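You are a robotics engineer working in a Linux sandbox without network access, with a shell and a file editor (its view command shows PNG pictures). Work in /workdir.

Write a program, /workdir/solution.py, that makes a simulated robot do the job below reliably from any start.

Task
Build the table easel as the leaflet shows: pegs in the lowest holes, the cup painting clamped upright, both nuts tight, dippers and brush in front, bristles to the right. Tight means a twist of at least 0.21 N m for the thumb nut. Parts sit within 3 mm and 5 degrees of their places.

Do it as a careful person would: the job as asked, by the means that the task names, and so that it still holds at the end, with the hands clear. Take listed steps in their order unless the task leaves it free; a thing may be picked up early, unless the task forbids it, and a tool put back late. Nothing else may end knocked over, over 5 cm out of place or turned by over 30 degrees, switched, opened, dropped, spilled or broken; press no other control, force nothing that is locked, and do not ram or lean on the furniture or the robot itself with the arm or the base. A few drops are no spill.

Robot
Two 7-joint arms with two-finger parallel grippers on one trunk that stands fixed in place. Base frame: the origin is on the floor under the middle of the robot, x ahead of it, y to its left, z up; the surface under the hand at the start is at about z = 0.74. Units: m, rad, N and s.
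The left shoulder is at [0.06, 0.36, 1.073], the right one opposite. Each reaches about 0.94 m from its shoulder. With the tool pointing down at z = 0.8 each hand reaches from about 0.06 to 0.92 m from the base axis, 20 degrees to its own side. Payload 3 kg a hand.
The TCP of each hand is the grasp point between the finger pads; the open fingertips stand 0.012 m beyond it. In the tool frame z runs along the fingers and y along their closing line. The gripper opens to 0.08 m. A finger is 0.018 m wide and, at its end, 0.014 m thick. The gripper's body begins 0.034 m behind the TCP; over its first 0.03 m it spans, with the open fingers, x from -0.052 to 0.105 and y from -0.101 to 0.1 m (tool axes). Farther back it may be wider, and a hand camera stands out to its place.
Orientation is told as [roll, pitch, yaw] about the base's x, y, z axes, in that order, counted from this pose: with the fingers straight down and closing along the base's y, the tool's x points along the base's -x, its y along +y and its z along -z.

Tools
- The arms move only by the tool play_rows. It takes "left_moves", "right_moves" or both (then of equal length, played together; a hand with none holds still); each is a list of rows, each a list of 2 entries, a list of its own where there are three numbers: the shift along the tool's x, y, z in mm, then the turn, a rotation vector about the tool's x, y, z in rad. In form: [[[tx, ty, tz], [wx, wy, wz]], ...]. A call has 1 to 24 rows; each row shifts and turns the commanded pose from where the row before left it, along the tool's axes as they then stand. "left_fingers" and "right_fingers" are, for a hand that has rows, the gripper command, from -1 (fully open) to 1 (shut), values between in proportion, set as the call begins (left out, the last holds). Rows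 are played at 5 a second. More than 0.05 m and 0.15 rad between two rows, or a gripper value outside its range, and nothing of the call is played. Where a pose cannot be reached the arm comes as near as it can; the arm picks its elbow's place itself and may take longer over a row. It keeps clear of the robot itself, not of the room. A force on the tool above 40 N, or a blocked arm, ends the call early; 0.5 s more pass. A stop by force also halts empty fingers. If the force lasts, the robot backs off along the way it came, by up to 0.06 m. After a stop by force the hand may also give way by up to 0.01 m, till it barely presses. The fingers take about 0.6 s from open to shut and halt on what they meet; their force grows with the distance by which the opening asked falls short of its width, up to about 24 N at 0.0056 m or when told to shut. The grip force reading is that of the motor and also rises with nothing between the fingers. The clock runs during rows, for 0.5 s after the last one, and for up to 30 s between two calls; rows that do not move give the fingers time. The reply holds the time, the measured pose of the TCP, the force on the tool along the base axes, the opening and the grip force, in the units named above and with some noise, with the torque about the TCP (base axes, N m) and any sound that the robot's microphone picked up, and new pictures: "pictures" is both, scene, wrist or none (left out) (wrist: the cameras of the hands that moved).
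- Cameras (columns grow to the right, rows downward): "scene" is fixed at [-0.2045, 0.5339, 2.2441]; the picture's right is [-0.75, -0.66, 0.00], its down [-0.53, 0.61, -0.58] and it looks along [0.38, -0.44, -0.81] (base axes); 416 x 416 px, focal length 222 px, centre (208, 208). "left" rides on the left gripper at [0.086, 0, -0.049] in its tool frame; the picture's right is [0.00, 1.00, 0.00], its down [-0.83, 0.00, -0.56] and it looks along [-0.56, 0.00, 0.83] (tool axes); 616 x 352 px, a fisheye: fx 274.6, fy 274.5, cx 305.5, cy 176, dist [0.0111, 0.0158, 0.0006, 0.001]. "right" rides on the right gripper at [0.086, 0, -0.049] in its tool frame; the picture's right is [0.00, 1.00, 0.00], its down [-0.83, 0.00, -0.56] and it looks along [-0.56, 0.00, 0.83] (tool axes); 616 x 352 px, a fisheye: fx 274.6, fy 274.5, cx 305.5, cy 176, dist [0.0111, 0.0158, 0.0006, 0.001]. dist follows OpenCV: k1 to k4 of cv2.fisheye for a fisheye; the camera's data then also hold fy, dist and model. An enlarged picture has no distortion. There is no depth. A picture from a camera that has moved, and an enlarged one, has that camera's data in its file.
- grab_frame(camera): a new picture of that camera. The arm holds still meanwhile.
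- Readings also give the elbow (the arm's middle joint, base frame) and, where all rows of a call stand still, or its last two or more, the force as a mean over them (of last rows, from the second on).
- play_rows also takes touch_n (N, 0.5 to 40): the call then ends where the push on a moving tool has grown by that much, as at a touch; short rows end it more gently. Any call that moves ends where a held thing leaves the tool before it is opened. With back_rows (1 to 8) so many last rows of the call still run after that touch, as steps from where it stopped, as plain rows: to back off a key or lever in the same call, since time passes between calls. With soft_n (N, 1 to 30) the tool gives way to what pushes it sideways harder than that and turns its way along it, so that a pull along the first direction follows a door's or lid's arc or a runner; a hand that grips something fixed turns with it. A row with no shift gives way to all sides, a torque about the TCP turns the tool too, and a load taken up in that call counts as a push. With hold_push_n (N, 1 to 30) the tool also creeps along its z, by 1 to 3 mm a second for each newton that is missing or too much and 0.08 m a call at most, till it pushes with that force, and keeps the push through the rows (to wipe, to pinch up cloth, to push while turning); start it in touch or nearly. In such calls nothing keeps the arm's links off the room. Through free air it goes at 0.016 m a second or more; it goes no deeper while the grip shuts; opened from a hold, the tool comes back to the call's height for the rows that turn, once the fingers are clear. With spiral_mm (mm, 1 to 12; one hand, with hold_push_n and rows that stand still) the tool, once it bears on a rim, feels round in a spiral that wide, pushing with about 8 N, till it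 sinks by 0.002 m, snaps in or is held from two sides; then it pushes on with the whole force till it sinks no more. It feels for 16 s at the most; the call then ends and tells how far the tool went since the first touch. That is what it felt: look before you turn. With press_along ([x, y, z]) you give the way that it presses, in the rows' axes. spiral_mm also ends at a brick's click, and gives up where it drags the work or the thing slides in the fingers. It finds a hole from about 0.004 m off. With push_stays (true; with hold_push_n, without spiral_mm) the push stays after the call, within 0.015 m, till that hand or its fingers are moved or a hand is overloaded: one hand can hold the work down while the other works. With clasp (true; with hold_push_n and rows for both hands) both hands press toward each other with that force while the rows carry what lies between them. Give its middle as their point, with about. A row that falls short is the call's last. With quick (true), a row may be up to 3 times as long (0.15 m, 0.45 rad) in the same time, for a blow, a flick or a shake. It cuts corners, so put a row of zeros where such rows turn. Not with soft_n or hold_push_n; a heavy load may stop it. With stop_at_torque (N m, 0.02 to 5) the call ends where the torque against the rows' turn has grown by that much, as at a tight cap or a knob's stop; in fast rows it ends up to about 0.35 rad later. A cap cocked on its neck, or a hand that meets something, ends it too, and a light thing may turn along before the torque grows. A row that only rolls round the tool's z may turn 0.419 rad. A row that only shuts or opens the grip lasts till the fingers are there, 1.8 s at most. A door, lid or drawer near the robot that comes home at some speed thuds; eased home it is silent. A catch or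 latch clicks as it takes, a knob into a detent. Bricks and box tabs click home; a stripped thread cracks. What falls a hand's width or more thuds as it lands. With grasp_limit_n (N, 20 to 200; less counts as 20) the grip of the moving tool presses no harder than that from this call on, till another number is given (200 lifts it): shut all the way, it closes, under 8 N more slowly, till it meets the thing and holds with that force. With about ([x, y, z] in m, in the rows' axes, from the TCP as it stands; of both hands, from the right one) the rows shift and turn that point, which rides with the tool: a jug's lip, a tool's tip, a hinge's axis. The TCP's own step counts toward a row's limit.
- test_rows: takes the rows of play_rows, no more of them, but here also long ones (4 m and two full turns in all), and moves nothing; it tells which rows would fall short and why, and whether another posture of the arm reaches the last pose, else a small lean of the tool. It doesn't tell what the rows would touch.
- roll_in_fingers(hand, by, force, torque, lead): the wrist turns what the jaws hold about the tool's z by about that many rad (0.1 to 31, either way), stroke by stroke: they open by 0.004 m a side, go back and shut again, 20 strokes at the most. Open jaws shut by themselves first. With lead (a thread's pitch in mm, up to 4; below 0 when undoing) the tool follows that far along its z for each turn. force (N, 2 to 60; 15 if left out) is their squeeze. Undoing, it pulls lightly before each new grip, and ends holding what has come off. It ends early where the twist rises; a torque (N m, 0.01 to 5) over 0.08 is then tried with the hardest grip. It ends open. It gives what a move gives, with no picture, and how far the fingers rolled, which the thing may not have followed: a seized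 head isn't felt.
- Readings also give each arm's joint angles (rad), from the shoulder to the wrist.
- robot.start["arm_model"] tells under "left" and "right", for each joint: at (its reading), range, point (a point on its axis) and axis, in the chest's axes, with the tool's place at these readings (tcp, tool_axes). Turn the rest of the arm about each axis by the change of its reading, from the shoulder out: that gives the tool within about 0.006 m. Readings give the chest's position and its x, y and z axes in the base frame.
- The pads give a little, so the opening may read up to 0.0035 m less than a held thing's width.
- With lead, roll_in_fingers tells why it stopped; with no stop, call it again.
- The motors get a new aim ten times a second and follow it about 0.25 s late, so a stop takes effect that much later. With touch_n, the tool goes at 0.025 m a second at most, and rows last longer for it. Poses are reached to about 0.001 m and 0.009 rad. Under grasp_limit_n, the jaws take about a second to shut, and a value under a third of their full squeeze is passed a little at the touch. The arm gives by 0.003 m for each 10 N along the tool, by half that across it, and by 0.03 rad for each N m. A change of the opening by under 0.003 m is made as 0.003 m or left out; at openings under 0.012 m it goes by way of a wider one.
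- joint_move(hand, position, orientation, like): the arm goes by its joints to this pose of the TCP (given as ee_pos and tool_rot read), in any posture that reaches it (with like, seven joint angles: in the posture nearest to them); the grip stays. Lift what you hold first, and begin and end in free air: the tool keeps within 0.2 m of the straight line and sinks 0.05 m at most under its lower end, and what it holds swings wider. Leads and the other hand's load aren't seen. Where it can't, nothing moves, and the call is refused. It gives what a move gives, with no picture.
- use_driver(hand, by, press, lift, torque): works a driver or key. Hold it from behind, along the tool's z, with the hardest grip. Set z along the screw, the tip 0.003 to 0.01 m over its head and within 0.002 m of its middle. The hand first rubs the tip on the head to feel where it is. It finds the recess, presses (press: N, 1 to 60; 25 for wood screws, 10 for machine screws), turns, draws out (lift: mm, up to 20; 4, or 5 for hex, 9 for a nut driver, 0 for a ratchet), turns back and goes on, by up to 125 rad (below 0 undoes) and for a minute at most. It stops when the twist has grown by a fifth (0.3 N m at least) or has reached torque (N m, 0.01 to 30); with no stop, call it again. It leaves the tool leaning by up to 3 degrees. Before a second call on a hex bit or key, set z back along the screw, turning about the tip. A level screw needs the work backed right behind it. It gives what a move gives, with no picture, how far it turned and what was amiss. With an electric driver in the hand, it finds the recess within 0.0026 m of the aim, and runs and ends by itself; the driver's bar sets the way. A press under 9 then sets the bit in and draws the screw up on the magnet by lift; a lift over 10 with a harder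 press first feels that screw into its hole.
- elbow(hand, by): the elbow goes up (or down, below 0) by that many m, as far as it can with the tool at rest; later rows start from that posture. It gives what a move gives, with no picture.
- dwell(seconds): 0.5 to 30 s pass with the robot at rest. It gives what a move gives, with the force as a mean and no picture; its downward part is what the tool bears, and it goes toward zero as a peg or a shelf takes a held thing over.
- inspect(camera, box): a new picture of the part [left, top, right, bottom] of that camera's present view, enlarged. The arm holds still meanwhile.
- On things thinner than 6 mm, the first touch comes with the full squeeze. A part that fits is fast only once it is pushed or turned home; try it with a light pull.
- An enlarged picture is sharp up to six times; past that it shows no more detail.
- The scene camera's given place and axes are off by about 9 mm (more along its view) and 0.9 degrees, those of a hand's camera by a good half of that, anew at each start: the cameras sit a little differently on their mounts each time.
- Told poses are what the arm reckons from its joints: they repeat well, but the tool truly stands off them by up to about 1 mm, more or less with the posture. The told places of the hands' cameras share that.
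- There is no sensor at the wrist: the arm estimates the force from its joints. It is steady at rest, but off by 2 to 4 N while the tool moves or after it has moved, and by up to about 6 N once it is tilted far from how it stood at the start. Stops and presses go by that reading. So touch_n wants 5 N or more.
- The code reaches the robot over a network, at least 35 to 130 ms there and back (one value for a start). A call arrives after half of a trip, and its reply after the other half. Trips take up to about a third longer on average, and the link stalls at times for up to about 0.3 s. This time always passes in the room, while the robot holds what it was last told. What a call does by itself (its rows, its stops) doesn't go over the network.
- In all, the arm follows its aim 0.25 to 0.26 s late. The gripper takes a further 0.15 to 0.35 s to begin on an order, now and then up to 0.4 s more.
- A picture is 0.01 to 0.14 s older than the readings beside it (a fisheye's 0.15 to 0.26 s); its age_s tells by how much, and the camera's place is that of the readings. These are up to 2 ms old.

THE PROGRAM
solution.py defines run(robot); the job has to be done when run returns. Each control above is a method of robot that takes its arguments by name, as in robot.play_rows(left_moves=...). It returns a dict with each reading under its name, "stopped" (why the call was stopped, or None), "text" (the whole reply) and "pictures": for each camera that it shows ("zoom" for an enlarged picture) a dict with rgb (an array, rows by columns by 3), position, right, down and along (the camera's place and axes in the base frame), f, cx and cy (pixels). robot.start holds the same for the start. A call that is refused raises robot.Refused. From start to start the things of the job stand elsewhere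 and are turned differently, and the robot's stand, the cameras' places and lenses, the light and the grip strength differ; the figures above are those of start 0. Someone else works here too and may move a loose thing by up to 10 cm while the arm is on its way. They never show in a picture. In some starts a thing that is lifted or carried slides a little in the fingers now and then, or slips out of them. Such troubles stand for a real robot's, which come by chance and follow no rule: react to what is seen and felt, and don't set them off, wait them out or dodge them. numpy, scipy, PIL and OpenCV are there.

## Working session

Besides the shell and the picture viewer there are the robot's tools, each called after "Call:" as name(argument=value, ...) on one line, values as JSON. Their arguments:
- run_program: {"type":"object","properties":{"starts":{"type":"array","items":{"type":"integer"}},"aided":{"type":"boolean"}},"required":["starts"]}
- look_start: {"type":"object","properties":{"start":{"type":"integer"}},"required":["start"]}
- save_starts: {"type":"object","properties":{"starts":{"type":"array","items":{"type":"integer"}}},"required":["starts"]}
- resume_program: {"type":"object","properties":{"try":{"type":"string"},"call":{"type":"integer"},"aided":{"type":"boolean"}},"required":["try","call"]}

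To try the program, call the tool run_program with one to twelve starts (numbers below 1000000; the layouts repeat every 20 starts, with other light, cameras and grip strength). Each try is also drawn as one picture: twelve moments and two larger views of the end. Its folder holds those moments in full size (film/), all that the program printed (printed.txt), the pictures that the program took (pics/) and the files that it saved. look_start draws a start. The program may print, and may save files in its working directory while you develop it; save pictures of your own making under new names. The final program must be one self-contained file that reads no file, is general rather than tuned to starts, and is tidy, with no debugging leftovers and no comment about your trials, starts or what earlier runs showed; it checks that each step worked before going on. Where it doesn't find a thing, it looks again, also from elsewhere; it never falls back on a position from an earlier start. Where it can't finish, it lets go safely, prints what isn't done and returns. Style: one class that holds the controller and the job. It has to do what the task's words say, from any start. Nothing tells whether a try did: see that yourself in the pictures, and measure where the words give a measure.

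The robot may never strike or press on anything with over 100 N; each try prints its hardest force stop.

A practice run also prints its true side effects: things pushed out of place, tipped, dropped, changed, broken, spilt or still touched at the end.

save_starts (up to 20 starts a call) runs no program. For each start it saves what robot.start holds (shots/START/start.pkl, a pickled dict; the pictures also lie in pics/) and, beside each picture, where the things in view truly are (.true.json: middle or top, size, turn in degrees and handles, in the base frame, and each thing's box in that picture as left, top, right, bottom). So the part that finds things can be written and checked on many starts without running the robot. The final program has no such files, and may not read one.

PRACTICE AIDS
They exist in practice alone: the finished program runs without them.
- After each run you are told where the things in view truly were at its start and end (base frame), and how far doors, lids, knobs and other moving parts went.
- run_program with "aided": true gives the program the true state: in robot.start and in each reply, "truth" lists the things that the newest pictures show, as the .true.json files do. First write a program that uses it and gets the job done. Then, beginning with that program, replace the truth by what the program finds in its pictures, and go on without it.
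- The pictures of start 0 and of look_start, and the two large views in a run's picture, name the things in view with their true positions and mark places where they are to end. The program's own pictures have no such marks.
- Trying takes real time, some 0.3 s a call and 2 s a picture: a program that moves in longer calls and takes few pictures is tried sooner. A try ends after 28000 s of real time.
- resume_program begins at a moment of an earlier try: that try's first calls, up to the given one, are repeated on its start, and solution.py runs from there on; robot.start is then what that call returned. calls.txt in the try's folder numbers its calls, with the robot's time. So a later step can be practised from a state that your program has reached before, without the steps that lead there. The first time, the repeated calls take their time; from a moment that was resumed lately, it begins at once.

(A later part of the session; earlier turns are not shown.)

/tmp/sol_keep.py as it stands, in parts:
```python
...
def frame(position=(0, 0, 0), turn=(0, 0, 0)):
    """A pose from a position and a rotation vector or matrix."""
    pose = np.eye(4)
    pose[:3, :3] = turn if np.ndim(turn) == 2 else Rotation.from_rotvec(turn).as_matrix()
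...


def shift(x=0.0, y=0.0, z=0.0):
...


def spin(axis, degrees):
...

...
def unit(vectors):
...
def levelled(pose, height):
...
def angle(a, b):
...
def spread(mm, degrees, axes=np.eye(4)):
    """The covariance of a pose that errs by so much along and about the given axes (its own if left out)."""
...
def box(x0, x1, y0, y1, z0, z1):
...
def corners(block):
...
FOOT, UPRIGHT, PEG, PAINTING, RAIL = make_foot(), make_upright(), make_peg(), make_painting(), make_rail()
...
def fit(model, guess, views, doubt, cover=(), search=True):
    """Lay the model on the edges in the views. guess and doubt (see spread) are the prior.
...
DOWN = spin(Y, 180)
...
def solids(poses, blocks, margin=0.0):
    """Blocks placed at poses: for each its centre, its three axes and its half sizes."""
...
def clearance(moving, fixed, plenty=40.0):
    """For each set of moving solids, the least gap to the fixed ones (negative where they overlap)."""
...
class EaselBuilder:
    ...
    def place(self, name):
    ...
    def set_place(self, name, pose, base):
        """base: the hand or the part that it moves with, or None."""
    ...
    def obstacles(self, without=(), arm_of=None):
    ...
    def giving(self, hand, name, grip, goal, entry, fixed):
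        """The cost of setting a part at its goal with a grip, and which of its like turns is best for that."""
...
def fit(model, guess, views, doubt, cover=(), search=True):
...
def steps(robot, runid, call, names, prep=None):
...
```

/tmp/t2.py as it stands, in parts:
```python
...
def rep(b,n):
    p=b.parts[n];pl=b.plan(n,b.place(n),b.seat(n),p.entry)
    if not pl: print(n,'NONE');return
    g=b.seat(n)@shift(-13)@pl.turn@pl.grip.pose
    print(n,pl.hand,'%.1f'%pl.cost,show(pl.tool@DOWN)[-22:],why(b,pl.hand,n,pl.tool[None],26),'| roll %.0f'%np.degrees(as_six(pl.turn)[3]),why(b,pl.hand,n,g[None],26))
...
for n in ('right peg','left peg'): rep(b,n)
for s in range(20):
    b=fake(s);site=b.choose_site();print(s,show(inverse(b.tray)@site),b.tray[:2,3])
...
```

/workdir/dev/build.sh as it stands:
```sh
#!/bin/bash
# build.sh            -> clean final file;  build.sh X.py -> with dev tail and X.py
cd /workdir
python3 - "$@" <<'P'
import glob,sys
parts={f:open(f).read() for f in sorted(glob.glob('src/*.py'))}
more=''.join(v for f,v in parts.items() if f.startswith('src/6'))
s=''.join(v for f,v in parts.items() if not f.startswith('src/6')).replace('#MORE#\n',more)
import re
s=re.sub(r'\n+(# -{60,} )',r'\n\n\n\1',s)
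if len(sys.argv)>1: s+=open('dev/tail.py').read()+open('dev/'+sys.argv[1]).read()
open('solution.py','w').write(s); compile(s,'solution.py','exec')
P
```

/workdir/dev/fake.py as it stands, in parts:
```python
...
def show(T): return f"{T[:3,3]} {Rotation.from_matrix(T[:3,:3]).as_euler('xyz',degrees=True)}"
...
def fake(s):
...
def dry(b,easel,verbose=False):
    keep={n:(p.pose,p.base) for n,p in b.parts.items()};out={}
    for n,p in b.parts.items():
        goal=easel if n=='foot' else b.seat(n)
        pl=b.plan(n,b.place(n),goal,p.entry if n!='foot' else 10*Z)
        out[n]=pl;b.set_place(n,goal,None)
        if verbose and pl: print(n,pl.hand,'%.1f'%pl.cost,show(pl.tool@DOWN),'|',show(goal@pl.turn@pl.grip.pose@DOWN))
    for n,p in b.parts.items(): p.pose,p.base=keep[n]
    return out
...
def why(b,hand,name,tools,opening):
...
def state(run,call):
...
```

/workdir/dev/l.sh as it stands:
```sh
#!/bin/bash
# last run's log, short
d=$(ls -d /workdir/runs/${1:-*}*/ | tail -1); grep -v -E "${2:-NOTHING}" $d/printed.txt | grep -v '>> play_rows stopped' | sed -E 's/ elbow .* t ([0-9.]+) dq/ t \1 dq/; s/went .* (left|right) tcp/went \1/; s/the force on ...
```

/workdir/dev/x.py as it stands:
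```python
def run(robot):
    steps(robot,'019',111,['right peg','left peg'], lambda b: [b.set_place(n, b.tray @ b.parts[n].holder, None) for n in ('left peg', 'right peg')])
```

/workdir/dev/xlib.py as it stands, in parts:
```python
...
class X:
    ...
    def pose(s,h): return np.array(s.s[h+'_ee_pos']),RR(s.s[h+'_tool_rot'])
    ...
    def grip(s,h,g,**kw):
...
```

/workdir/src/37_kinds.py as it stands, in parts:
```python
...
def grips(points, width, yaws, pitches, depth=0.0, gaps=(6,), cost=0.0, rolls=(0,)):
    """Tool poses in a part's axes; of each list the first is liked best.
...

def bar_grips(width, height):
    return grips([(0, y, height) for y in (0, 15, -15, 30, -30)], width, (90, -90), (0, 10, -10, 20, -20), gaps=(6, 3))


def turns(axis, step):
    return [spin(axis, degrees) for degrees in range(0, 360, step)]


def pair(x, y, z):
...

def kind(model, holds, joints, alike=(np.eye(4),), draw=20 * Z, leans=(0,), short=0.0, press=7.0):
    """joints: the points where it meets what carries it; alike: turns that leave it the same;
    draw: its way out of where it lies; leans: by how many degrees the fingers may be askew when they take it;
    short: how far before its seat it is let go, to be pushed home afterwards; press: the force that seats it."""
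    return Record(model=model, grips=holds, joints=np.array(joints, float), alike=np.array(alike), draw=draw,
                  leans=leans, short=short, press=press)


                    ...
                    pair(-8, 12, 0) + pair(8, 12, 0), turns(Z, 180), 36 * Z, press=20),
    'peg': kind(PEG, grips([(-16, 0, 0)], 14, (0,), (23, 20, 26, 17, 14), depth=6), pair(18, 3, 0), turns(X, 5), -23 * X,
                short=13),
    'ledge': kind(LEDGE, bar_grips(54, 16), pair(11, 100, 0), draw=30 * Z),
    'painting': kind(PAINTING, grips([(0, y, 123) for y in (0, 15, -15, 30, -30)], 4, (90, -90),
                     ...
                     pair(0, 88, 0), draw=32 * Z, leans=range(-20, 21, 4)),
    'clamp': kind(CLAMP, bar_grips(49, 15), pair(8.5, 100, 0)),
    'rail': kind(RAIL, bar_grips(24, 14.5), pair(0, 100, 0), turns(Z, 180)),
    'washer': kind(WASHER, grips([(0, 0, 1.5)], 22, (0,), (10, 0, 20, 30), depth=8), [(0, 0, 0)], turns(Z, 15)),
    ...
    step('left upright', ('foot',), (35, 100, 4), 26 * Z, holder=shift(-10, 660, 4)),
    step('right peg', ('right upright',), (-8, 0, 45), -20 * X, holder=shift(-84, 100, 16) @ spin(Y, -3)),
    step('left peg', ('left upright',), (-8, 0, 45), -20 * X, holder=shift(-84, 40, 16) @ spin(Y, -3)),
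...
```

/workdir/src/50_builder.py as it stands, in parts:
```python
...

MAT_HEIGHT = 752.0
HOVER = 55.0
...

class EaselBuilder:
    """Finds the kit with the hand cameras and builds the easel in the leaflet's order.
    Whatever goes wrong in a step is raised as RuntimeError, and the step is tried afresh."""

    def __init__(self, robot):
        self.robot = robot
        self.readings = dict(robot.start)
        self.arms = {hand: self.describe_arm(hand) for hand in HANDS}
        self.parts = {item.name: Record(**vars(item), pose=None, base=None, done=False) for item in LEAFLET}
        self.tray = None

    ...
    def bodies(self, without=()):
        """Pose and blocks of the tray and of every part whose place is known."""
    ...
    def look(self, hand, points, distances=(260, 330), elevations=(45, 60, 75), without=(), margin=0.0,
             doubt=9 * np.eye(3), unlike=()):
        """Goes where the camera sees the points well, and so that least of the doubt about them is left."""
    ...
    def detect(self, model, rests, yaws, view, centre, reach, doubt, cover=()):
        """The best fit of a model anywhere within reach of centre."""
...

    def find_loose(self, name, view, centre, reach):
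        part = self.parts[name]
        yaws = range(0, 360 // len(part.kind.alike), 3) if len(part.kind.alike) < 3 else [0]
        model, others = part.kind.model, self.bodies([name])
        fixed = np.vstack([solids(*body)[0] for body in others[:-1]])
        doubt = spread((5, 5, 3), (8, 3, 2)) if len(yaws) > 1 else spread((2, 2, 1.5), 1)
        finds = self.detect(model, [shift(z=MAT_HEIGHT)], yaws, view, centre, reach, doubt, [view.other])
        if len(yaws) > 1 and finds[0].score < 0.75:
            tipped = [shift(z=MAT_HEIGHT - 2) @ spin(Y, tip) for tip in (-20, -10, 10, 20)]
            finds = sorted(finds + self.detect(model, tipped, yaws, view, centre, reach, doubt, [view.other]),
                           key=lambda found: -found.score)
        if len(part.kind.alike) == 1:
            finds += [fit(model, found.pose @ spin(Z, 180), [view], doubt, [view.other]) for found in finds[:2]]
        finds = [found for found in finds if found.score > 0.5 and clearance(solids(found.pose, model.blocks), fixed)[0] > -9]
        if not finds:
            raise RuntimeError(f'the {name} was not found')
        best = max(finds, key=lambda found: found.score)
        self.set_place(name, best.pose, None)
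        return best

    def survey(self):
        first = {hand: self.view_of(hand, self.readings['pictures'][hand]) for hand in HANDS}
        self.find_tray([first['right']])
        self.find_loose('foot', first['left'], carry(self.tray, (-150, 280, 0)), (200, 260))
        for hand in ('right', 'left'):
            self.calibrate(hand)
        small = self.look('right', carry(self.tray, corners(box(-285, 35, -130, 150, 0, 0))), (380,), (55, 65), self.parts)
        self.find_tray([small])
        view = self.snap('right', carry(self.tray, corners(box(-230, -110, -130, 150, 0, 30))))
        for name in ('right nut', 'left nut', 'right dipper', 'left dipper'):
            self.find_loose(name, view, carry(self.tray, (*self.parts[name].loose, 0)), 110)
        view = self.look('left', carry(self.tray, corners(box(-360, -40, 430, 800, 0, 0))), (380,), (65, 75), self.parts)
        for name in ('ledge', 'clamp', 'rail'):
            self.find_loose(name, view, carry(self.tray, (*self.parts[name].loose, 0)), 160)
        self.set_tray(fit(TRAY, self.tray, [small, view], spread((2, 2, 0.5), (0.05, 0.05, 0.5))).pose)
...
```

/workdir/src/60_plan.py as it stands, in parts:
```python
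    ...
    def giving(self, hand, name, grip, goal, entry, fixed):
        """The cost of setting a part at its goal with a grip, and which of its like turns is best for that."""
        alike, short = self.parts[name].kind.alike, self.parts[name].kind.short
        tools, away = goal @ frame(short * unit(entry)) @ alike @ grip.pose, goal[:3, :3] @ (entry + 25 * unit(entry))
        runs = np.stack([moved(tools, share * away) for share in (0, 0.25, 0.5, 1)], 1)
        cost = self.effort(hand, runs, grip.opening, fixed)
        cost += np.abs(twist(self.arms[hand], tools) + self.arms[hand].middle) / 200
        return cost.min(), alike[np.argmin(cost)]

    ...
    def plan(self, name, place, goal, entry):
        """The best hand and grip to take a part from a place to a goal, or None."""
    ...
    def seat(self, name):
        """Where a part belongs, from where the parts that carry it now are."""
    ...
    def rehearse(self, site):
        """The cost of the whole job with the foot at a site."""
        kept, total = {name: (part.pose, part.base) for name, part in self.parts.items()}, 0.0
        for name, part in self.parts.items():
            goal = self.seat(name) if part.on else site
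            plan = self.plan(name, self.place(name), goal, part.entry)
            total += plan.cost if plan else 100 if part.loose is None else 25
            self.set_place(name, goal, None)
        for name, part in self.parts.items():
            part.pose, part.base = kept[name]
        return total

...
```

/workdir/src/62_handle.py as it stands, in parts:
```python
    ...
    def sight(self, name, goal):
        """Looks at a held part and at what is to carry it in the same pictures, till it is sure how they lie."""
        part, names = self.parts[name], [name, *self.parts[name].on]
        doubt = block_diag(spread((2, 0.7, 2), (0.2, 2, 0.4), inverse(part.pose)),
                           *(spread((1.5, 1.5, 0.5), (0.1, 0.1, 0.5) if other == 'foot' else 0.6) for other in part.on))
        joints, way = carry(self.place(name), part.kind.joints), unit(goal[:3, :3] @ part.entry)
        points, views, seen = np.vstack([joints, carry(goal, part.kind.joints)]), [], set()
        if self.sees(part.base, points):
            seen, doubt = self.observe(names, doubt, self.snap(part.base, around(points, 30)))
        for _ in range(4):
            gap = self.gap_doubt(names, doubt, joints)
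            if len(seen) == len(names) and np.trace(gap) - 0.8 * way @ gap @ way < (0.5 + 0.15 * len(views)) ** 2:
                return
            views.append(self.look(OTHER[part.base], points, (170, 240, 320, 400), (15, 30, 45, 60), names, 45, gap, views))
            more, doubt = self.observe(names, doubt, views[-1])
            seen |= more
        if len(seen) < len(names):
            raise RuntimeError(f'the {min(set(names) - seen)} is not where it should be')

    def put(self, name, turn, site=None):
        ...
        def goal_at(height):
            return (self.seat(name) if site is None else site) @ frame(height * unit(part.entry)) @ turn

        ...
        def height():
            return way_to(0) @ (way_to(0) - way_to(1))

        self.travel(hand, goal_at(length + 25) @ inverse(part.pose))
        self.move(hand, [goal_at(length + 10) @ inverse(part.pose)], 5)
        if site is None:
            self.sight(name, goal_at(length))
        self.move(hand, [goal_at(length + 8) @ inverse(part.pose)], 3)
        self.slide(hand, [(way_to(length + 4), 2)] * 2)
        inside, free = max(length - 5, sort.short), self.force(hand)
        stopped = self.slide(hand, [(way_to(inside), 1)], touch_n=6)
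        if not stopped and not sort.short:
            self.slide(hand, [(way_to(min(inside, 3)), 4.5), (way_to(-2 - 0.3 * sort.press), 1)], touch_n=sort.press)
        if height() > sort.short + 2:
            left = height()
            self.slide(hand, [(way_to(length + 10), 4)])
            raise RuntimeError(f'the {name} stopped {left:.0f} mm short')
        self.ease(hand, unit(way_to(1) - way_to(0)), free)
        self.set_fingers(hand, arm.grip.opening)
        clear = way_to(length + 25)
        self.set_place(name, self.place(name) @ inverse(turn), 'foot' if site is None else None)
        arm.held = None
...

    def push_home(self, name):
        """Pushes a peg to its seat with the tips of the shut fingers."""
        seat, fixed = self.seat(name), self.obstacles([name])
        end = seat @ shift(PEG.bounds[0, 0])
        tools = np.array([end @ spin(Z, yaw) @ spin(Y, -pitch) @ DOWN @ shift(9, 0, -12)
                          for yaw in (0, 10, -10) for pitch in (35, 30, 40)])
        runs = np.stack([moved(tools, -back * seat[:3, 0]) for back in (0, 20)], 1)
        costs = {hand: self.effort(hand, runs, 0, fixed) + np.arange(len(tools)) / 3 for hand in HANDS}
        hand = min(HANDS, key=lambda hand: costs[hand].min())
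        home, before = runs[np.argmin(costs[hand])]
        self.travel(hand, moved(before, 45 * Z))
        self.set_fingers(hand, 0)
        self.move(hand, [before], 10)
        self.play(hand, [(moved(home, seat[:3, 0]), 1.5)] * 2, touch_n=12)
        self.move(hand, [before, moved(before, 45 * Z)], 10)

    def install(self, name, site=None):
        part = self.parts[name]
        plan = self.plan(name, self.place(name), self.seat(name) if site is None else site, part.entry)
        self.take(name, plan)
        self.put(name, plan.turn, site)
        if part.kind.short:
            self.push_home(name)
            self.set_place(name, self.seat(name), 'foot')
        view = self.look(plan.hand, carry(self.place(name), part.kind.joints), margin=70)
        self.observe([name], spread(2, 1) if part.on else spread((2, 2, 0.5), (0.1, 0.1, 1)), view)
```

```bash
cd /workdir; python3 - <<'P'
def sub(f,a,b):
    s=open(f).read(); assert s.count(a)==1,(f,a,s.count(a))
    open(f,'w').write(s.replace(a,b))
def between(f,a,b,new):
    s=open(f).read(); i=s.index(a); j=s.index(b,i); open(f,'w').write(s[:i]+new+s[j:])
k='src/37_kinds.py'
between(k,"    'peg': kind(","    'ledge'","""    'peg': kind(PEG, grips([(-18, 0, 0)], 14, (0,), (22, 20, 24), depth=6), pair(18, 3, 0), turns(X, 5), -23 * X,
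                short=shift(3) @ spin(Y, -4) @ shift(-17), press=0),
""")
sub(k,"short=0.0, press=7.0","short=np.eye(4), press=7.0")
sub(k,"short: how far before its seat it is let go, to be pushed home afterwards;","short: where it is let go, counted from its seat;")
s=open(k).read().replace("-20 * X, holder","-6 * X, holder");open(k,'w').write(s)
p='src/60_plan.py'
sub(p,"""        alike, short = self.parts[name].kind.alike, self.parts[name].kind.short
        tools, away = goal @ frame(short * unit(entry)) @ alike @ grip.pose,""","""        alike = self.parts[name].kind.alike
        tools, away = goal @ alike @ grip.pose,""")
sub(p,"self.plan(name, self.place(name), goal, part.entry)","self.plan(name, self.place(name), goal @ part.kind.short, part.entry)")
h='src/62_handle.py'
sub(h,"return (self.seat(name) if site is None else site) @ frame","return (self.seat(name) @ sort.short if site is None else site) @ frame")
sub(h,"max(length - 5, sort.short)","max(length - 5, 0) if sort.press else 0")
sub(h,"if not stopped and not sort.short:","if not stopped and sort.press:")
sub(h,"if height() > sort.short + 2:","if height() > 2:")
sub(h,"self.seat(name) if site is None else site, part.entry)","self.seat(name) @ part.kind.short if site is None else site, part.entry)")
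sub(h,"if part.kind.short:","if part.kind.model is PEG:")
P
sed -i 's/pl=b.plan(n,b.place(n),b.seat(n),p.entry)/pl=b.plan(n,b.place(n),b.seat(n)@p.kind.short,p.entry)/; s/@shift(-13)@/@p.kind.short@/; s/for s in range(20):/for s in (0,1,3,7,16):/' /tmp/t2.py; sed -i 's/pl=b.plan(n,b.place(n),goal,/pl=b.plan(n,b.place(n),goal@p.kind.short,/' dev/fake.py; time python3 /tmp/t2.py | cut -c1-260
```

```text
right peg right 13.4 [  5.51 -24.91  -2.34] strain 0.08 [(4.1, 'body1', 'right upright'), (6.4, 'body2', 'right upright'), (9.0, 'camera', 'left nut')] | roll 5 strain 0.20 [(7.9, 'blackbox', 'right upright')]
left peg right 8.4 [ -5.42 -22.92   1.58] strain 0.00 [] | roll -10 strain 0.00 [(5.5, 'blackbox', 'left upright')]
0 [-215.  290.    0.] [ 0.  0. 30.] [ 886. -195.]
right peg right 9.7 [  5.51 -24.91  -2.06] strain 0.00 [(7.5, 'body1', 'right upright')] | roll 5 strain 0.03 [(7.9, 'blackbox', 'right upright')]
left peg right 7.9 2.58] [  0. -23.   0.] strain 0.00 [] | roll -10 strain 0.00 [(5.5, 'blackbox', 'left upright')]
1 [-215.  290.    0.] [ 0.  0. 30.] [ 864. -322.]
right peg right 10.8 [  5.51 -24.91  -7.06] strain 0.19 [(7.5, 'body1', 'right upright')] | roll 5 strain 0.23 [(7.9, 'blackbox', 'right upright')]
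left peg right 8.1 2.58] [  0. -23.  -5.] strain 0.10 [] | roll -10 strain 0.00 [(5.5, 'blackbox', 'left upright')]
3 [-215.  290.    0.] [ 0.  0. 30.] [ 891. -293.]
right peg right 10.2 [  5.51 -24.91  -3.06] strain 0.08 [(7.5, 'body1', 'right upright')] | roll 5 strain 0.13 [(7.9, 'blackbox', 'right upright')]
left peg right 7.9 2.58] [ -0. -23.  -1.] strain 0.00 [] | roll -10 strain 0.00 [(5.5, 'blackbox', 'left upright')]
7 [-215.  290.    0.] [ 0.  0. 30.] [ 895. -290.]
right peg right 10.1 [  5.51 -24.91  -2.06] strain 0.07 [(7.5, 'body1', 'right upright')] | roll 5 strain 0.12 [(7.9, 'blackbox', 'right upright')]
left peg right 7.9 2.58] [  0. -23.   0.] strain 0.00 [] | roll -10 strain 0.00 [(5.5, 'blackbox', 'left upright')]
16 [-215.  370.    0.] [ 0.  0. 30.] [ 849. -399.]
right peg right 9.7 [ -5.42 -22.92  -3.15] strain 0.10 [] | roll 10 strain 0.13 [(5.5, 'blackbox', 'right upright')]
left peg right 8.4 2.58] [  0. -23.  -5.] strain 0.21 [] | roll -10 strain 0.00 [(5.5, 'blackbox', 'left upright')]
real	1m8.811s
user	1m8.559s
sys	0m0.382s
```

```bash
cd /workdir; dev/build.sh x.py
```

```text
(no output)
```

Call:
resume_program(try="019_start3", call=111)

```text
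start 3: the program ran to its end; ended at 328 s after 66 calls; force stops 0; side effects: none; picture: runs/022_start3/film.png
truly, at the start (base frame, m): easel foot middle [0.693, -0.003, 0.771], turned 88.0 degrees; easel upright middle [0.889, 0.367, 0.877], turned -91.0 degrees; ledge peg middle [0.808, -0.192, 0.768], turned -91.0 degrees; thick washer middle [0.806, -0.322, 0.763], turned -91.0 degrees; small steel dipper middle [0.721, -0.321, 0.767], turned -91.0 degrees; easel upright middle [0.887, 0.267, 0.877], turned -91.0 degrees; ledge peg middle [0.807, -0.252, 0.768], turned -91.0 degrees; thick washer middle [0.806, -0.382, 0.763], turned -91.0 degrees; small steel dipper middle [0.721, -0.381, 0.767], turned -91.0 degrees; dark easel ledge middle [0.599, 0.353, 0.76], turned -87.0 degrees; small cup painting middle [0.891, -0.293, 0.817], turned -91.0 degrees; easel clamp bar middle [0.745, 0.331, 0.761], turned 85.0 degrees; easel head rail middle [0.821, 0.303, 0.758], turned -91.0 degrees; black study brush middle [0.642, -0.28, 0.768], turned -91.0 degrees; thumb nut middle [0.706, -0.18, 0.76], turned 99.0 degrees; thumb nut middle [0.708, -0.258, 0.76], turned -137.0 degrees
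truly, at the end (base frame, m): easel foot middle [0.68, 0.0, 0.771], turned -61.0 degrees; easel upright middle [0.663, 0.104, 0.877], turned 119.0 degrees; ledge peg middle [0.752, -0.075, 0.801], turned -62.0 degrees; thick washer middle [0.806, -0.322, 0.763], turned -91.0 degrees; small steel dipper middle [0.721, -0.321, 0.767], turned -91.0 degrees; easel upright middle [0.759, -0.072, 0.877], turned -61.0 degrees; ledge peg middle [0.657, 0.1, 0.801], turned -61.0 degrees; thick washer middle [0.805, -0.382, 0.763], turned -91.0 degrees; small steel dipper middle [0.72, -0.381, 0.767], turned -91.0 degrees; dark easel ledge middle [0.599, 0.353, 0.759], turned -87.0 degrees; small cup painting middle [0.891, -0.293, 0.817], turned -91.0 degrees; easel clamp bar middle [0.745, 0.331, 0.761], turned 85.0 degrees; easel head rail middle [0.821, 0.303, 0.758], turned -91.0 degrees; black study brush middle [0.642, -0.28, 0.768], turned -91.0 degrees; thumb nut middle [0.706, -0.18, 0.76], turned 99.0 degrees; thumb nut middle [0.708, -0.258, 0.76], turned -137.0 degrees
 251. 956.] tw -8 lean 0.36 elbow [ 140.  345. 1389.] side -9 q [ 0.33 -0.   -0.14  2.47  0.78  0.49 -1.52] t 288.8 dq 0.14
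[158]    fingers left 80.0 79.8 0.0 F [ 1.6 -2.3  2.6]
[159]    fit v31 PEG score 0.81 n 126 change [-1.11 -0.85 -0.8  -0.04  0.5   0.38]
[159]    fit v31 UPRIGHT score 0.84 n 105 change [-1.29  3.38  0.02 -0.4  -0.75  2.65]
[159]    obs left peg [630.05  83.74 802.8 ] [-10.27  -2.94  29.28]
[159]    obs left upright [662.94 104.13 757.52] [-0.23  0.02 31.14]
[159]    gap [0.28 0.32 0.31] off [-30.71  -0.63   0.26]
[160]    play right {} to [614.9   76.77 803.22] err [-0.4  -0.57  0.08] [-3.63  4.71  0.81] F [-1.9  2.3 -0.6] w 13.0
[161]    slide right {} by [3.82 2.63 0.38] left [-0.68 -0.17  0.68] F [-1.2  0.7 -0.6] w 13.0
[162]    slide right {'touch_n': 6} by [7.82 5.06 1.37] left [0.02 0.46 0.27] F [-2.   1.8 -1. ] w 13.0
[163]    fingers right 26 26.0 0.1 F [-1.8  1.8 -0.9]
[164]    slide right {} by [-26.44 -15.44  -1.88] left [-0.24  0.26 -0.58] F [-1.7  2.6  0.8] w 26.0
[166]    went [(601, 68, 820), (460, -360, 1103)] right tcp [ 460. -360. 1103.] tw -45 lean 0.00 elbow [ -12. -360. 1392.] side -0 q [ 0.   -0.48 -0.    2.47  0.    1.15  0.01] t 302.3 dq 0.01
[168]    went [(562, 250, 956), (549, 105, 870)] left tcp [611.  74. 852.] tw 110 lean 0.53 elbow [ 228.  210. 1310.] side -16 q [ 0.84  0.51 -0.32  2.06 -0.93  0.49  1.94] t 309.4 dq 0.15
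[169]    fingers left 0 0.0 18.2 F [ 2.7 -1.2 -0.4]
[170]    play left {} to [611.28  73.15 807.21] err [ 0.52 -0.25 -0.21] [-6.63 -0.7   0.03] F [ 3.9 -1.8  2.5] w 0.0
[171]    play left {'touch_n': 12} to [629.25  84.01 807.21] err [-0.55 -0.81 -0.41] [-6.63  1.3   0.02] F [ 1.3 -3.1  2. ] w 0.0
[172]    play left {} to [611.28  73.15 852.21] err [-0.58  0.25 -0.31] [-7.78  1.3  -1.62] F [ 0.8 -1.9  0.6] w 0.0
[174]    went [(549, 106, 920), (460, 360, 1103)] left tcp [ 460.  360. 1103.] tw 45 lean 0.00 elbow [ -12.  360. 1392.] side -0 q [ 0.   -0.48  0.    2.47 -0.    1.15 -0.  ] t 324.1 dq 0.0
[175]    went [(460, -360, 1104), (608, 46, 955)] right tcp [608.  47. 955.] tw -37 lean 0.03 elbow [ 229. -237. 1324.] side 0 q [ 0.62  0.44  0.01  1.82  0.04  0.69 -0.18] t 326.5 dq 0.01
[176]    fingers right 80.0 79.5 0.1 F [0.6 0.2 0.9]
[177]    fit v32 PEG score 0.74 n 104 change [-0.63  0.    0.13  0.   -2.24 -1.15]
[177]    obs left peg [655.5  100.02 802.22] [-0.23 -1.04 30.46]
[177]   off seat [-0.51  0.15 -0.31  0.   -1.05 -0.68]
[177] === STATE left peg robot time 328.1 real 109
```

```bash
cd /workdir; dev/l.sh
```

```text
[111] TAKE right peg right 13.4 [ 788.98 -191.39  772.47] [  5.51 -24.91  -2.34] opening 26
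[114]    went right [ 765. -195.  822.] tw -60 lean 0.02 t 212.9 dq 0.02
[115]    fit v25 PEG score 0.93 n 103 change [-1.38 -1.61  0.69 -0.    0.06  0.03]
[115]    obs right peg [ 809.11 -192.43  767.99] [ 5.   -2.96 -0.21]
[116]    play right {'right_fingers': 0.35} to [ 775.94 -195.21  799.57] err [-0.44  0.31 -0.17] [ 2.02 -2.01 -3.31] F [-0.6  1.5  2. ] w 25.7
[117]    play right {'touch_n': 7} to [ 788.6  -192.84  772.48] err [-0.8  -0.26 -0.18] [ 2.02 -2.01 -3.31] F [-0.8  1.8  1.3] w 25.7
[118]    fingers right 0 12.7 22.7 F [-1.9  0.8  0.6]
[119]    play right {} to [ 765.63 -192.73  771.27] err [-0.43  0.33  0.33] [ 2.02 -2.01 -3.31] F [-0.6  2.   0.3] w 12.7
[119] PUT right peg
[121]    went right [ 694. -109.  801.] tw -38 lean 0.15 t 222.9 dq 0.01
[122]    play right {} to [ 706.93 -102.14  802.98] err [-0.33 -0.16 -0.08] [ 0.39 -0.6   3.59] F [-1.1  0.5  1.6] w 12.7
[123]    fit v26 PEG score 0.70 n 32 change [-1.75 -0.67  0.93  0.02 -0.21 -0.12]
[123]    fit v26 UPRIGHT score 0.58 n 24 change [ 0.77  0.27  0.37 -0.38  0.19 -0.04]
[123]    obs right peg [724.46 -92.45 799.59] [ 4.79 -5.15 28.66]
[123]    obs right upright [758.68 -72.45 757.31] [-0.53 -0.92 28.88]
[123]    gap [1.95 1.12 0.39] off [-30.94  -1.38  -2.1 ]
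[126]    went left [710.  48. 994.] tw -6 lean 0.16 t 230.8 dq 0.01
[127]    fit v27 PEG score 0.76 n 137 change [-2.24 -0.42 -0.28  0.05  0.36 -0.39]
[127]    fit v27 UPRIGHT score 0.72 n 193 change [-0.18  2.08  2.59 -0.48  1.19  0.02]
[127]    obs right peg [723.57 -92.98 799.87] [ 4.8  -5.09 28.64]
[127]    obs right upright [759.14 -72.18 757.37] [-0.52  0.04 28.93]
[127]    gap [0.23 0.33 0.28] off [-33.22  -1.38  -2.54]
[128]    play right {} to [710.66 -98.66 803.84] err [-0.16 -0.14  0.56] [-0.11 -6.88  3.38] F [-1.9  2.   1.2] w 12.7
[129]    slide right {} by [ 3.58  2.17 -0.53] left [0.08 0.07 0.67] F [-1.7  2.1  0.3] w 12.7
[130]    slide right {'touch_n': 6} by [8.77 4.97 1.4 ] left [-0.03  0.37 -0.4 ] F [-1.8  1.3  2.7] w 12.7
[131]    fingers right 26 25.7 0.0 F [-0.6  1.9  1.1]
[132]    slide right {} by [-26.94 -14.57  -2.39] left [-0.64  0.03 -0.19] F [ 0.2  2.  -0.3] w 25.7
[133]    went right [ 460. -360. 1103.] tw -45 lean 0.01 t 241.6 dq 0.01
[135]    went left [ 708. -101.  851.] tw 114 lean 0.54 t 249.1 dq 0.11
[136]    fingers left 0 0.0 14.1 F [ 1.5 -1.3  1. ]
[137]    play left {} to [ 706.21 -100.92  807.08] err [ 0.49 -0.08  1.52] [-0.6  -6.17 -2.4 ] F [ 1.7 -1.5  0.9] w 0.0
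[138]    play left {'touch_n': 12} to [724.59 -90.76 807.06] err [-1.09 -0.54 -0.76] [2.27 0.87 1.61] F [ 1.4 -1.7  0.1] w 0.0
[139]    play left {} to [ 706.21 -100.92  852.08] err [-1.11 -0.38 -0.28] [ 2.28 -1.13  1.63] F [ 2.2 -0.6  1.6] w 0.0
[141]    went left [ 460.  360. 1103.] tw 45 lean 0.00 t 264.1 dq 0.01
[142]    went right [ 690. -112.  954.] tw -37 lean 0.03 t 266.4 dq 0.01
[143]    fingers right 80.0 80.0 0.0 F [-0.7  1.5  0.4]
[144]    fit v28 PEG score 0.79 n 105 change [-1.47  0.9   1.51  0.   -2.19  0.25]
[144]    obs right peg [751.27 -75.3  802.27] [-0.52 -0.97 29.1 ]
[144]   off seat [-0.43  0.67 -0.1   0.   -1.02  0.17]
[144] === STATE right peg robot time 268.0 real 55
[144] TAKE left peg right 8.4 [ 788.89 -250.42  772.56] [ -5.42 -22.92   1.58] opening 26
[146]    went right [ 767. -246.  823.] tw -55 lean 0.16 t 271.4 dq 0.05
[147]    fit v29 PEG score 0.88 n 103 change [-3.32 -2.1   0.46 -0.    0.08  0.04]
[147]    obs left peg [ 807.64 -252.86  767.83] [-5.   -2.97 -0.21]
[148]    play right {'right_fingers': 0.35} to [ 775.63 -249.79  799.91] err [-0.13 -0.11 -0.51] [-3.84 -3.91 -4.17] F [-1.6  1.3  0.8] w 26.5
[149]    play right {'touch_n': 7} to [ 787.32 -252.29  772.4 ] err [-0.02 -0.61  0.3 ] [-3.07 -3.75 -2.33] F [0.2 1.8 1.5] w 26.5
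[150]    fingers right 0 13.0 23.2 F [-1.1  2.   1.5]
[151]    play right {} to [ 764.35 -252.18  771.2 ] err [-0.65 -0.02  0.2 ] [-3.84 -3.91 -4.17] F [0.8 1.3 0.7] w 13.0
[151] PUT left peg
[153]    went right [599.  69. 805.] tw -55 lean 0.25 t 282.9 dq 0.02
[154]    play right {} to [612.46  76.01 805.83] err [ 0.14 -0.61  0.17] [1.63 3.25 0.13] F [-2.4  1.   0. ] w 13.0
[155]    fit v30 PEG score 0.81 n 33 change [-0.95 -0.54  0.97 -0.08  0.03  0.62]
[155]    fit v30 UPRIGHT score 0.68 n 31 change [ 5.33  0.69 -1.02  0.11  1.06  0.02]
[155]    obs left peg [630.83  84.11 802.78] [-10.23  -3.22  29.18]
[155]    obs left upright [663.88 104.31 757.55] [-0.2   0.82 29.05]
[155]    gap [1.95 1.04 0.4 ] off [-31.34  -1.78  -0.34]
[157]    went left [562. 251. 956.] tw -8 lean 0.36 t 288.8 dq 0.14
[158]    fingers left 80.0 79.8 0.0 F [ 1.6 -2.3  2.6]
[159]    fit v31 PEG score 0.81 n 126 change [-1.11 -0.85 -0.8  -0.04  0.5   0.38]
[159]    fit v31 UPRIGHT score 0.84 n 105 change [-1.29  3.38  0.02 -0.4  -0.75  2.65]
[159]    obs left peg [630.05  83.74 802.8 ] [-10.27  -2.94  29.28]
[159]    obs left upright [662.94 104.13 757.52] [-0.23  0.02 31.14]
[159]    gap [0.28 0.32 0.31] off [-30.71  -0.63   0.26]
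[160]    play right {} to [614.9   76.77 803.22] err [-0.4  -0.57  0.08] [-3.63  4.71  0.81] F [-1.9  2.3 -0.6] w 13.0
[161]    slide right {} by [3.82 2.63 0.38] left [-0.68 -0.17  0.68] F [-1.2  0.7 -0.6] w 13.0
[162]    slide right {'touch_n': 6} by [7.82 5.06 1.37] left [0.02 0.46 0.27] F [-2.   1.8 -1. ] w 13.0
[163]    fingers right 26 26.0 0.1 F [-1.8  1.8 -0.9]
[164]    slide right {} by [-26.44 -15.44  -1.88] left [-0.24  0.26 -0.58] F [-1.7  2.6  0.8] w 26.0
[166]    went right [ 460. -360. 1103.] tw -45 lean 0.00 t 302.3 dq 0.01
[168]    went left [611.  74. 852.] tw 110 lean 0.53 t 309.4 dq 0.15
[169]    fingers left 0 0.0 18.2 F [ 2.7 -1.2 -0.4]
[170]    play left {} to [611.28  73.15 807.21] err [ 0.52 -0.25 -0.21] [-6.63 -0.7   0.03] F [ 3.9 -1.8  2.5] w 0.0
[171]    play left {'touch_n': 12} to [629.25  84.01 807.21] err [-0.55 -0.81 -0.41] [-6.63  1.3   0.02] F [ 1.3 -3.1  2. ] w 0.0
[172]    play left {} to [611.28  73.15 852.21] err [-0.58  0.25 -0.31] [-7.78  1.3  -1.62] F [ 0.8 -1.9  0.6] w 0.0
[174]    went left [ 460.  360. 1103.] tw 45 lean 0.00 t 324.1 dq 0.0
[175]    went right [608.  47. 955.] tw -37 lean 0.03 t 326.5 dq 0.01
[176]    fingers right 80.0 79.5 0.1 F [0.6 0.2 0.9]
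[177]    fit v32 PEG score 0.74 n 104 change [-0.63  0.    0.13  0.   -2.24 -1.15]
[177]    obs left peg [655.5  100.02 802.22] [-0.23 -1.04 30.46]
[177]   off seat [-0.51  0.15 -0.31  0.   -1.05 -0.68]
[177] === STATE left peg robot time 328.1 real 109
```

```bash
cd /workdir; python3 - <<'P'
def sub(f,a,b):
    s=open(f).read(); assert s.count(a)==1,(f,a,s.count(a))
    open(f,'w').write(s.replace(a,b))
h='src/62_handle.py'
sub(h,"if other == 'foot' else 0.6)","if other == 'foot' else (0.6, 0.6, 0.15))")
sub(h,"def push_home(self, name):","def push_home(self, name, nearest):")
sub(h,"np.arange(len(tools)) / 3 for hand","np.arange(len(tools)) / 3 + 8 * (hand != nearest) for hand")
sub(h,"self.push_home(name)","self.push_home(name, plan.hand)")
P
cat > dev/x.py <<'P'
def run(robot):
    def prep(b): b.set_place('left upright', b.place('left upright') @ spin(Z, -2), 'foot')
    steps(robot,'022',177,['ledge', 'painting'], prep)
P
dev/build.sh x.py
```

```text
(no output)
```

Call:
resume_program(try="022_start3", call=177)

```text
start 3: the program ran to its end; ended at 333 s after 3 calls; force stops 0; side effects: none; picture: runs/023_start3/film.png
truly, at the start (base frame, m): easel foot middle [0.693, -0.003, 0.771], turned 88.0 degrees; easel upright middle [0.889, 0.367, 0.877], turned -91.0 degrees; ledge peg middle [0.808, -0.192, 0.768], turned -91.0 degrees; thick washer middle [0.806, -0.322, 0.763], turned -91.0 degrees; small steel dipper middle [0.721, -0.321, 0.767], turned -91.0 degrees; easel upright middle [0.887, 0.267, 0.877], turned -91.0 degrees; ledge peg middle [0.807, -0.252, 0.768], turned -91.0 degrees; thick washer middle [0.806, -0.382, 0.763], turned -91.0 degrees; small steel dipper middle [0.721, -0.381, 0.767], turned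 -91.0 degrees; dark easel ledge middle [0.599, 0.353, 0.76], turned -87.0 degrees; small cup painting middle [0.891, -0.293, 0.817], turned -91.0 degrees; easel clamp bar middle [0.745, 0.331, 0.761], turned 85.0 degrees; easel head rail middle [0.821, 0.303, 0.758], turned -91.0 degrees; black study brush middle [0.642, -0.28, 0.768], turned -91.0 degrees; thumb nut middle [0.706, -0.18, 0.76], turned 99.0 degrees; thumb nut middle [0.708, -0.258, 0.76], turned -137.0 degrees
truly, at the end (base frame, m): easel foot middle [0.68, 0.0, 0.771], turned -61.0 degrees; easel upright middle [0.663, 0.104, 0.877], turned 119.0 degrees; ledge peg middle [0.752, -0.075, 0.801], turned -62.0 degrees; thick washer middle [0.806, -0.322, 0.763], turned -91.0 degrees; small steel dipper middle [0.721, -0.321, 0.767], turned -91.0 degrees; easel upright middle [0.759, -0.072, 0.877], turned -61.0 degrees; ledge peg middle [0.657, 0.1, 0.801], turned -61.0 degrees; thick washer middle [0.805, -0.382, 0.763], turned -91.0 degrees; small steel dipper middle [0.72, -0.381, 0.767], turned -91.0 degrees; dark easel ledge middle [0.568, 0.353, 0.751], turned -96.0 degrees; small cup painting middle [0.891, -0.293, 0.817], turned -91.0 degrees; easel clamp bar middle [0.745, 0.331, 0.761], turned 85.0 degrees; easel head rail middle [0.821, 0.303, 0.758], turned -91.0 degrees; black study brush middle [0.642, -0.28, 0.768], turned -91.0 degrees; thumb nut middle [0.706, -0.18, 0.76], turned 99.0 degrees; thumb nut middle [0.708, -0.258, 0.76], turned -137.0 degrees
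[177] TAKE ledge left 21.7 [600.04 322.15 765.42] [ 15.46  -0.81 -86.71] opening 60
[178]    went [(460, 360, 1103), (585, 322, 818)] left tcp [585. 322. 818.] tw -37 lean 0.03 elbow [ 252.  338. 1336.] side -6 q [ 0.14  0.38 -0.07  2.46 -0.04  0.04 -1.39] t 331.1 dq 0.02
[179]    fingers left 80.0 79.5 0.0 F [ 1.2 -2.   1.3]
[180]    fit v33 LEDGE score 0.17 n 350 change [ 3.06 -1.64  1.16  0.61  0.23 -2.39]
[180]    obs ledge [602.59 352.12 749.58] [ -0.84 -15.46   3.51]
[180] Traceback (most recent call last):
  File "solution.py", line 1342, in steps
    for n in names: b.install(n, b.site if n == 'foot' else None)
                    ~~~~~~~~~^^^^^^^^^^^^^^^^^^^^^^^^^^^^^^^^^^^^
  File "solution.py", line 1296, in g
    r = f(self, *a, **k)
  File "solution.py", line 1245, in install
    self.take(name, plan)
    ~~~~~~~~~^^^^^^^^^^^^
  File "solution.py", line 1296, in g
    r = f(self, *a, **k)
  File "solution.py", line 1136, in take
    raise RuntimeError(f'the {name} is not where it was')
RuntimeError: the ledge is not where it was

[180] === STATE crash robot time 332.5 real 111
```

```bash
cd /workdir; dev/l.sh
```

```text
[177] TAKE ledge left 21.7 [600.04 322.15 765.42] [ 15.46  -0.81 -86.71] opening 60
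[178]    went left [585. 322. 818.] tw -37 lean 0.03 t 331.1 dq 0.02
[179]    fingers left 80.0 79.5 0.0 F [ 1.2 -2.   1.3]
[180]    fit v33 LEDGE score 0.17 n 350 change [ 3.06 -1.64  1.16  0.61  0.23 -2.39]
[180]    obs ledge [602.59 352.12 749.58] [ -0.84 -15.46   3.51]
[180] Traceback (most recent call last):
  File "solution.py", line 1342, in steps
    for n in names: b.install(n, b.site if n == 'foot' else None)
                    ~~~~~~~~~^^^^^^^^^^^^^^^^^^^^^^^^^^^^^^^^^^^^
  File "solution.py", line 1296, in g
    r = f(self, *a, **k)
  File "solution.py", line 1245, in install
    self.take(name, plan)
    ~~~~~~~~~^^^^^^^^^^^^
  File "solution.py", line 1296, in g
    r = f(self, *a, **k)
  File "solution.py", line 1136, in take
    raise RuntimeError(f'the {name} is not where it was')
RuntimeError: the ledge is not where it was

[180] === STATE crash robot time 332.5 real 111
```

```bash
cd /workdir; python3 - <<'P'
def sub(f,a,b):
    s=open(f).read(); assert s.count(a)==1,(f,a,s.count(a))
    open(f,'w').write(s.replace(a,b))
def between(f,a,b,new):
    s=open(f).read(); i=s.index(a); j=s.index(b,i); open(f,'w').write(s[:i]+new+s[j:])
b='src/50_builder.py'
sub(b,"MAT_HEIGHT = 752.0","MAT_HEIGHT, TABLE_HEIGHT = 752.0, 740.0")
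between(b,"    def find_loose(","    def survey(",'''    def find_loose(self, name, view, centre, reach):
        """Searches a view for a part that lies on the mat, on the table or across the mat's edge."""
        part = self.parts[name]
        yaws = range(0, 360 // len(part.kind.alike), 3) if len(part.kind.alike) < 3 else [0]
        model, finds = part.kind.model, []
        fixed = np.vstack([solids(*body)[0] for body in self.bodies([name])[:-1]])
        doubt = spread((5, 5, 3), (8, 3, 2)) if len(yaws) > 1 else spread((2, 2, 1.5), 1)
        tipped = [shift(z=MAT_HEIGHT - 2) @ spin(Y, tip) for tip in (-20, -10, 10, 20) if len(yaws) > 1]
        for rests in ([shift(z=MAT_HEIGHT)], [shift(z=TABLE_HEIGHT), *tipped]):
            more = self.detect(model, rests, yaws, view, centre, reach, doubt, [view.other])
            if len(part.kind.alike) == 1:
                more += [fit(model, found.pose @ spin(Z, 180), [view], doubt, [view.other]) for found in more[:2]]
            finds += [found for found in more
                      if found.score > 0.5 and clearance(solids(found.pose, model.blocks), fixed)[0] > -9]
            if any(found.score > 0.75 for found in finds):
                break
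        if not finds:
            raise RuntimeError(f'the {name} was not found')
        self.set_place(name, max(finds, key=lambda found: found.score).pose, None)

    def seek(self, name):
        """Looks round the place where a part was last known to be."""
        model = self.parts[name].kind.model
        centre = np.r_[self.place(name)[:2, 3], MAT_HEIGHT]
        radius = 120 + np.abs(model.bounds[:, :2]).max()
        area = centre + corners(box(-radius, radius, -radius, radius, 0, 0))
        view = self.look('left' if centre[1] > 0 else 'right', area, (380,), (65, 75), self.parts)
        self.find_loose(name, view, centre, 130)

''')
P
cat > dev/x.py <<'P'
def run(robot):
    steps(robot,'023',180,['ledge', 'painting'], lambda b: b.seek('ledge'))
P
dev/build.sh x.py
```

```text
(no output)
```

Call:
resume_program(try="023_start3", call=180)

```text
start 3: the program ran to its end; ended at 335 s after 2 calls; force stops 0; side effects: none; picture: runs/024_start3/film.png
truly, at the start (base frame, m): easel foot middle [0.693, -0.003, 0.771], turned 88.0 degrees; easel upright middle [0.889, 0.367, 0.877], turned -91.0 degrees; ledge peg middle [0.808, -0.192, 0.768], turned -91.0 degrees; thick washer middle [0.806, -0.322, 0.763], turned -91.0 degrees; small steel dipper middle [0.721, -0.321, 0.767], turned -91.0 degrees; easel upright middle [0.887, 0.267, 0.877], turned -91.0 degrees; ledge peg middle [0.807, -0.252, 0.768], turned -91.0 degrees; thick washer middle [0.806, -0.382, 0.763], turned -91.0 degrees; small steel dipper middle [0.721, -0.381, 0.767], turned -91.0 degrees; dark easel ledge middle [0.599, 0.353, 0.76], turned -87.0 degrees; small cup painting middle [0.891, -0.293, 0.817], turned -91.0 degrees; easel clamp bar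 middle [0.745, 0.331, 0.761], turned 85.0 degrees; easel head rail middle [0.821, 0.303, 0.758], turned -91.0 degrees; black study brush middle [0.642, -0.28, 0.768], turned -91.0 degrees; thumb nut middle [0.706, -0.18, 0.76], turned 99.0 degrees; thumb nut middle [0.708, -0.258, 0.76], turned -137.0 degrees
truly, at the end (base frame, m): easel foot middle [0.68, 0.0, 0.771], turned -61.0 degrees; easel upright middle [0.663, 0.104, 0.877], turned 119.0 degrees; ledge peg middle [0.752, -0.075, 0.801], turned -62.0 degrees; small steel dipper middle [0.721, -0.321, 0.767], turned -91.0 degrees; easel upright middle [0.759, -0.072, 0.877], turned -61.0 degrees; ledge peg middle [0.657, 0.1, 0.801], turned -61.0 degrees; small steel dipper middle [0.72, -0.381, 0.767], turned -91.0 degrees; dark easel ledge middle [0.568, 0.353, 0.751], turned -96.0 degrees; small cup painting middle [0.891, -0.293, 0.817], turned -91.0 degrees; easel clamp bar middle [0.745, 0.331, 0.761], turned 85.0 degrees; easel head rail middle [0.821, 0.303, 0.758], turned -91.0 degrees; black study brush middle [0.642, -0.28, 0.768], turned -91.0 degrees; thumb nut middle [0.706, -0.18, 0.76], turned 99.0 degrees; thumb nut middle [0.708, -0.258, 0.76], turned -137.0 degrees; easel work board middle [0.77, 0.008, 0.76], turned -91.0 degrees
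[181]    went [(585, 322, 818), (581, 433, 1034)] left tcp [ 581.  433. 1034.] tw -35 lean 0.15 elbow [ 138.  368. 1390.] side 2 q [-0.05 -0.01 -0.05  2.18 -0.19  1.   -1.3 ] t 334.7 dq 0.05
[182]    detect [0.8  0.59 0.41 0.4  0.39 0.36]
[182]    fit v34 LEDGE score 0.62 n 596 change [-0.58  0.21 -0.78  0.26  1.24 -0.07]
[182]    fit v34 LEDGE score 0.56 n 596 change [-0.02  6.73 -4.03 -4.12 -0.46  0.1 ]
[182] found ledge [569.22 352.04 738.69] [-0.34  0.74 -5.49]
[182] Traceback (most recent call last):
  File "solution.py", line 1351, in steps
    for n in names: b.install(n, b.site if n == 'foot' else None)
                    ~~~~~~~~~^^^^^^^^^^^^^^^^^^^^^^^^^^^^^^^^^^^^
  File "solution.py", line 1305, in g
    r = f(self, *a, **k)
  File "solution.py", line 1254, in install
    self.take(name, plan)
    ~~~~~~~~~^^^^^^^^^^^^
  File "solution.py", line 1304, in g
    if before: before(self, *a, **k)
               ~~~~~~^^^^^^^^^^^^^^^
  File "solution.py", line 1336, in <lambda>
    wrap('take', lambda s, n, p: log('TAKE', n, p.hand, f'{p.cost:.1f}', show(p.tool @ DOWN), 'opening', p.grip.opening))
                                                ^^^^^^
AttributeError: 'NoneType' object has no attribute 'hand'

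[182] === STATE crash robot time 334.7 real 7
```

```bash
cd /workdir; dev/l.sh
```

```text
[181]    went left [ 581.  433. 1034.] tw -35 lean 0.15 t 334.7 dq 0.05
[182]    detect [0.8  0.59 0.41 0.4  0.39 0.36]
[182]    fit v34 LEDGE score 0.62 n 596 change [-0.58  0.21 -0.78  0.26  1.24 -0.07]
[182]    fit v34 LEDGE score 0.56 n 596 change [-0.02  6.73 -4.03 -4.12 -0.46  0.1 ]
[182] found ledge [569.22 352.04 738.69] [-0.34  0.74 -5.49]
[182] Traceback (most recent call last):
  File "solution.py", line 1351, in steps
    for n in names: b.install(n, b.site if n == 'foot' else None)
                    ~~~~~~~~~^^^^^^^^^^^^^^^^^^^^^^^^^^^^^^^^^^^^
  File "solution.py", line 1305, in g
    r = f(self, *a, **k)
  File "solution.py", line 1254, in install
    self.take(name, plan)
    ~~~~~~~~~^^^^^^^^^^^^
  File "solution.py", line 1304, in g
    if before: before(self, *a, **k)
               ~~~~~~^^^^^^^^^^^^^^^
  File "solution.py", line 1336, in <lambda>
    wrap('take', lambda s, n, p: log('TAKE', n, p.hand, f'{p.cost:.1f}', show(p.tool @ DOWN), 'opening', p.grip.opening))
                                                ^^^^^^
AttributeError: 'NoneType' object has no attribute 'hand'

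[182] === STATE crash robot time 334.7 real 7
```

```bash
cd /workdir; cat > /tmp/t3.py <<'P'
exec(open('/workdir/dev/fake.py').read())
b=state('024',182)
n='ledge';p=b.parts[n];fx=b.obstacles([n])
for g in p.kind.grips:
    t=b.place(n)@g.pose;gv=b.giving('left',n,g,b.seat(n),p.entry,fx)[0]
    if gv<1e9: print(show(g.pose@DOWN),g.opening,'%.1f'%gv,why(b,'left',n,t[None],g.opening),'| give',why(b,'left',n,(b.seat(n)@g.pose)[None],g.opening))
P
python3 /tmp/t3.py | cut -c1-330
```

```text
[  0. -30.  16.] [  0.  -0. -90.] 66 8.9 strain 0.00 [(-3.2, 'fing', 'tray'), (1.2, 'fing', 'room'), (2.2, 'fing', 'room')] | give strain 0.16 [(6.0, 'blackbox', 'right upright'), (10.0, 'camera', 'left upright')]
[  0. -30.  16.] [  0.  -0. -90.] 60 8.9 strain 0.00 [(-0.2, 'fing', 'tray'), (1.2, 'fing', 'room'), (2.2, 'fing', 'room')] | give strain 0.16 [(6.0, 'blackbox', 'right upright'), (10.0, 'camera', 'left upright')]
```

```bash
cd /workdir; python3 - <<'P'
def sub(f,a,b):
    s=open(f).read(); assert s.count(a)==1,(f,a,s.count(a))
    open(f,'w').write(s.replace(a,b))
def between(f,a,b,new):
    s=open(f).read(); i=s.index(a); j=s.index(b,i); open(f,'w').write(s[:i]+new+s[j:])
k='src/37_kinds.py'
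between(k,"def bar_grips","def turns",'''def bar_grips(width, heights):
    return [grip for height in heights for grip in
            grips([(0, y, height) for y in (0, 15, -15, 28, -28)], width, (90, -90), (0, 10, -10, 20, -20),
                  gaps=(6, 3), cost=height - heights[0])]


''')
sub(k,"bar_grips(54, 16)","bar_grips(54, (16, 25.5))");sub(k,"bar_grips(49, 15)","bar_grips(49, (15, 25))");sub(k,"bar_grips(24, 14.5)","bar_grips(24, (14.5,))")
sub('src/50_builder.py',"        self.set_place(name, max(finds, key=lambda found: found.score).pose, None)\n","        self.set_place(name, settled(max(finds, key=lambda found: found.score).pose), None)\n")
sub('src/50_builder.py',"\n\nclass EaselBuilder:",'''

def settled(pose):
    """The pose of a part, put right down on the mat or the table if it nearly lies so."""
    for height in (MAT_HEIGHT, TABLE_HEIGHT):
        if abs(pose[2, 3] - height) < 3 and angle(pose[:3, 2], Z) < 2.5:
            return levelled(pose, height)
    return pose


class EaselBuilder:''')
P
dev/build.sh x.py
```

```text
(no output)
```

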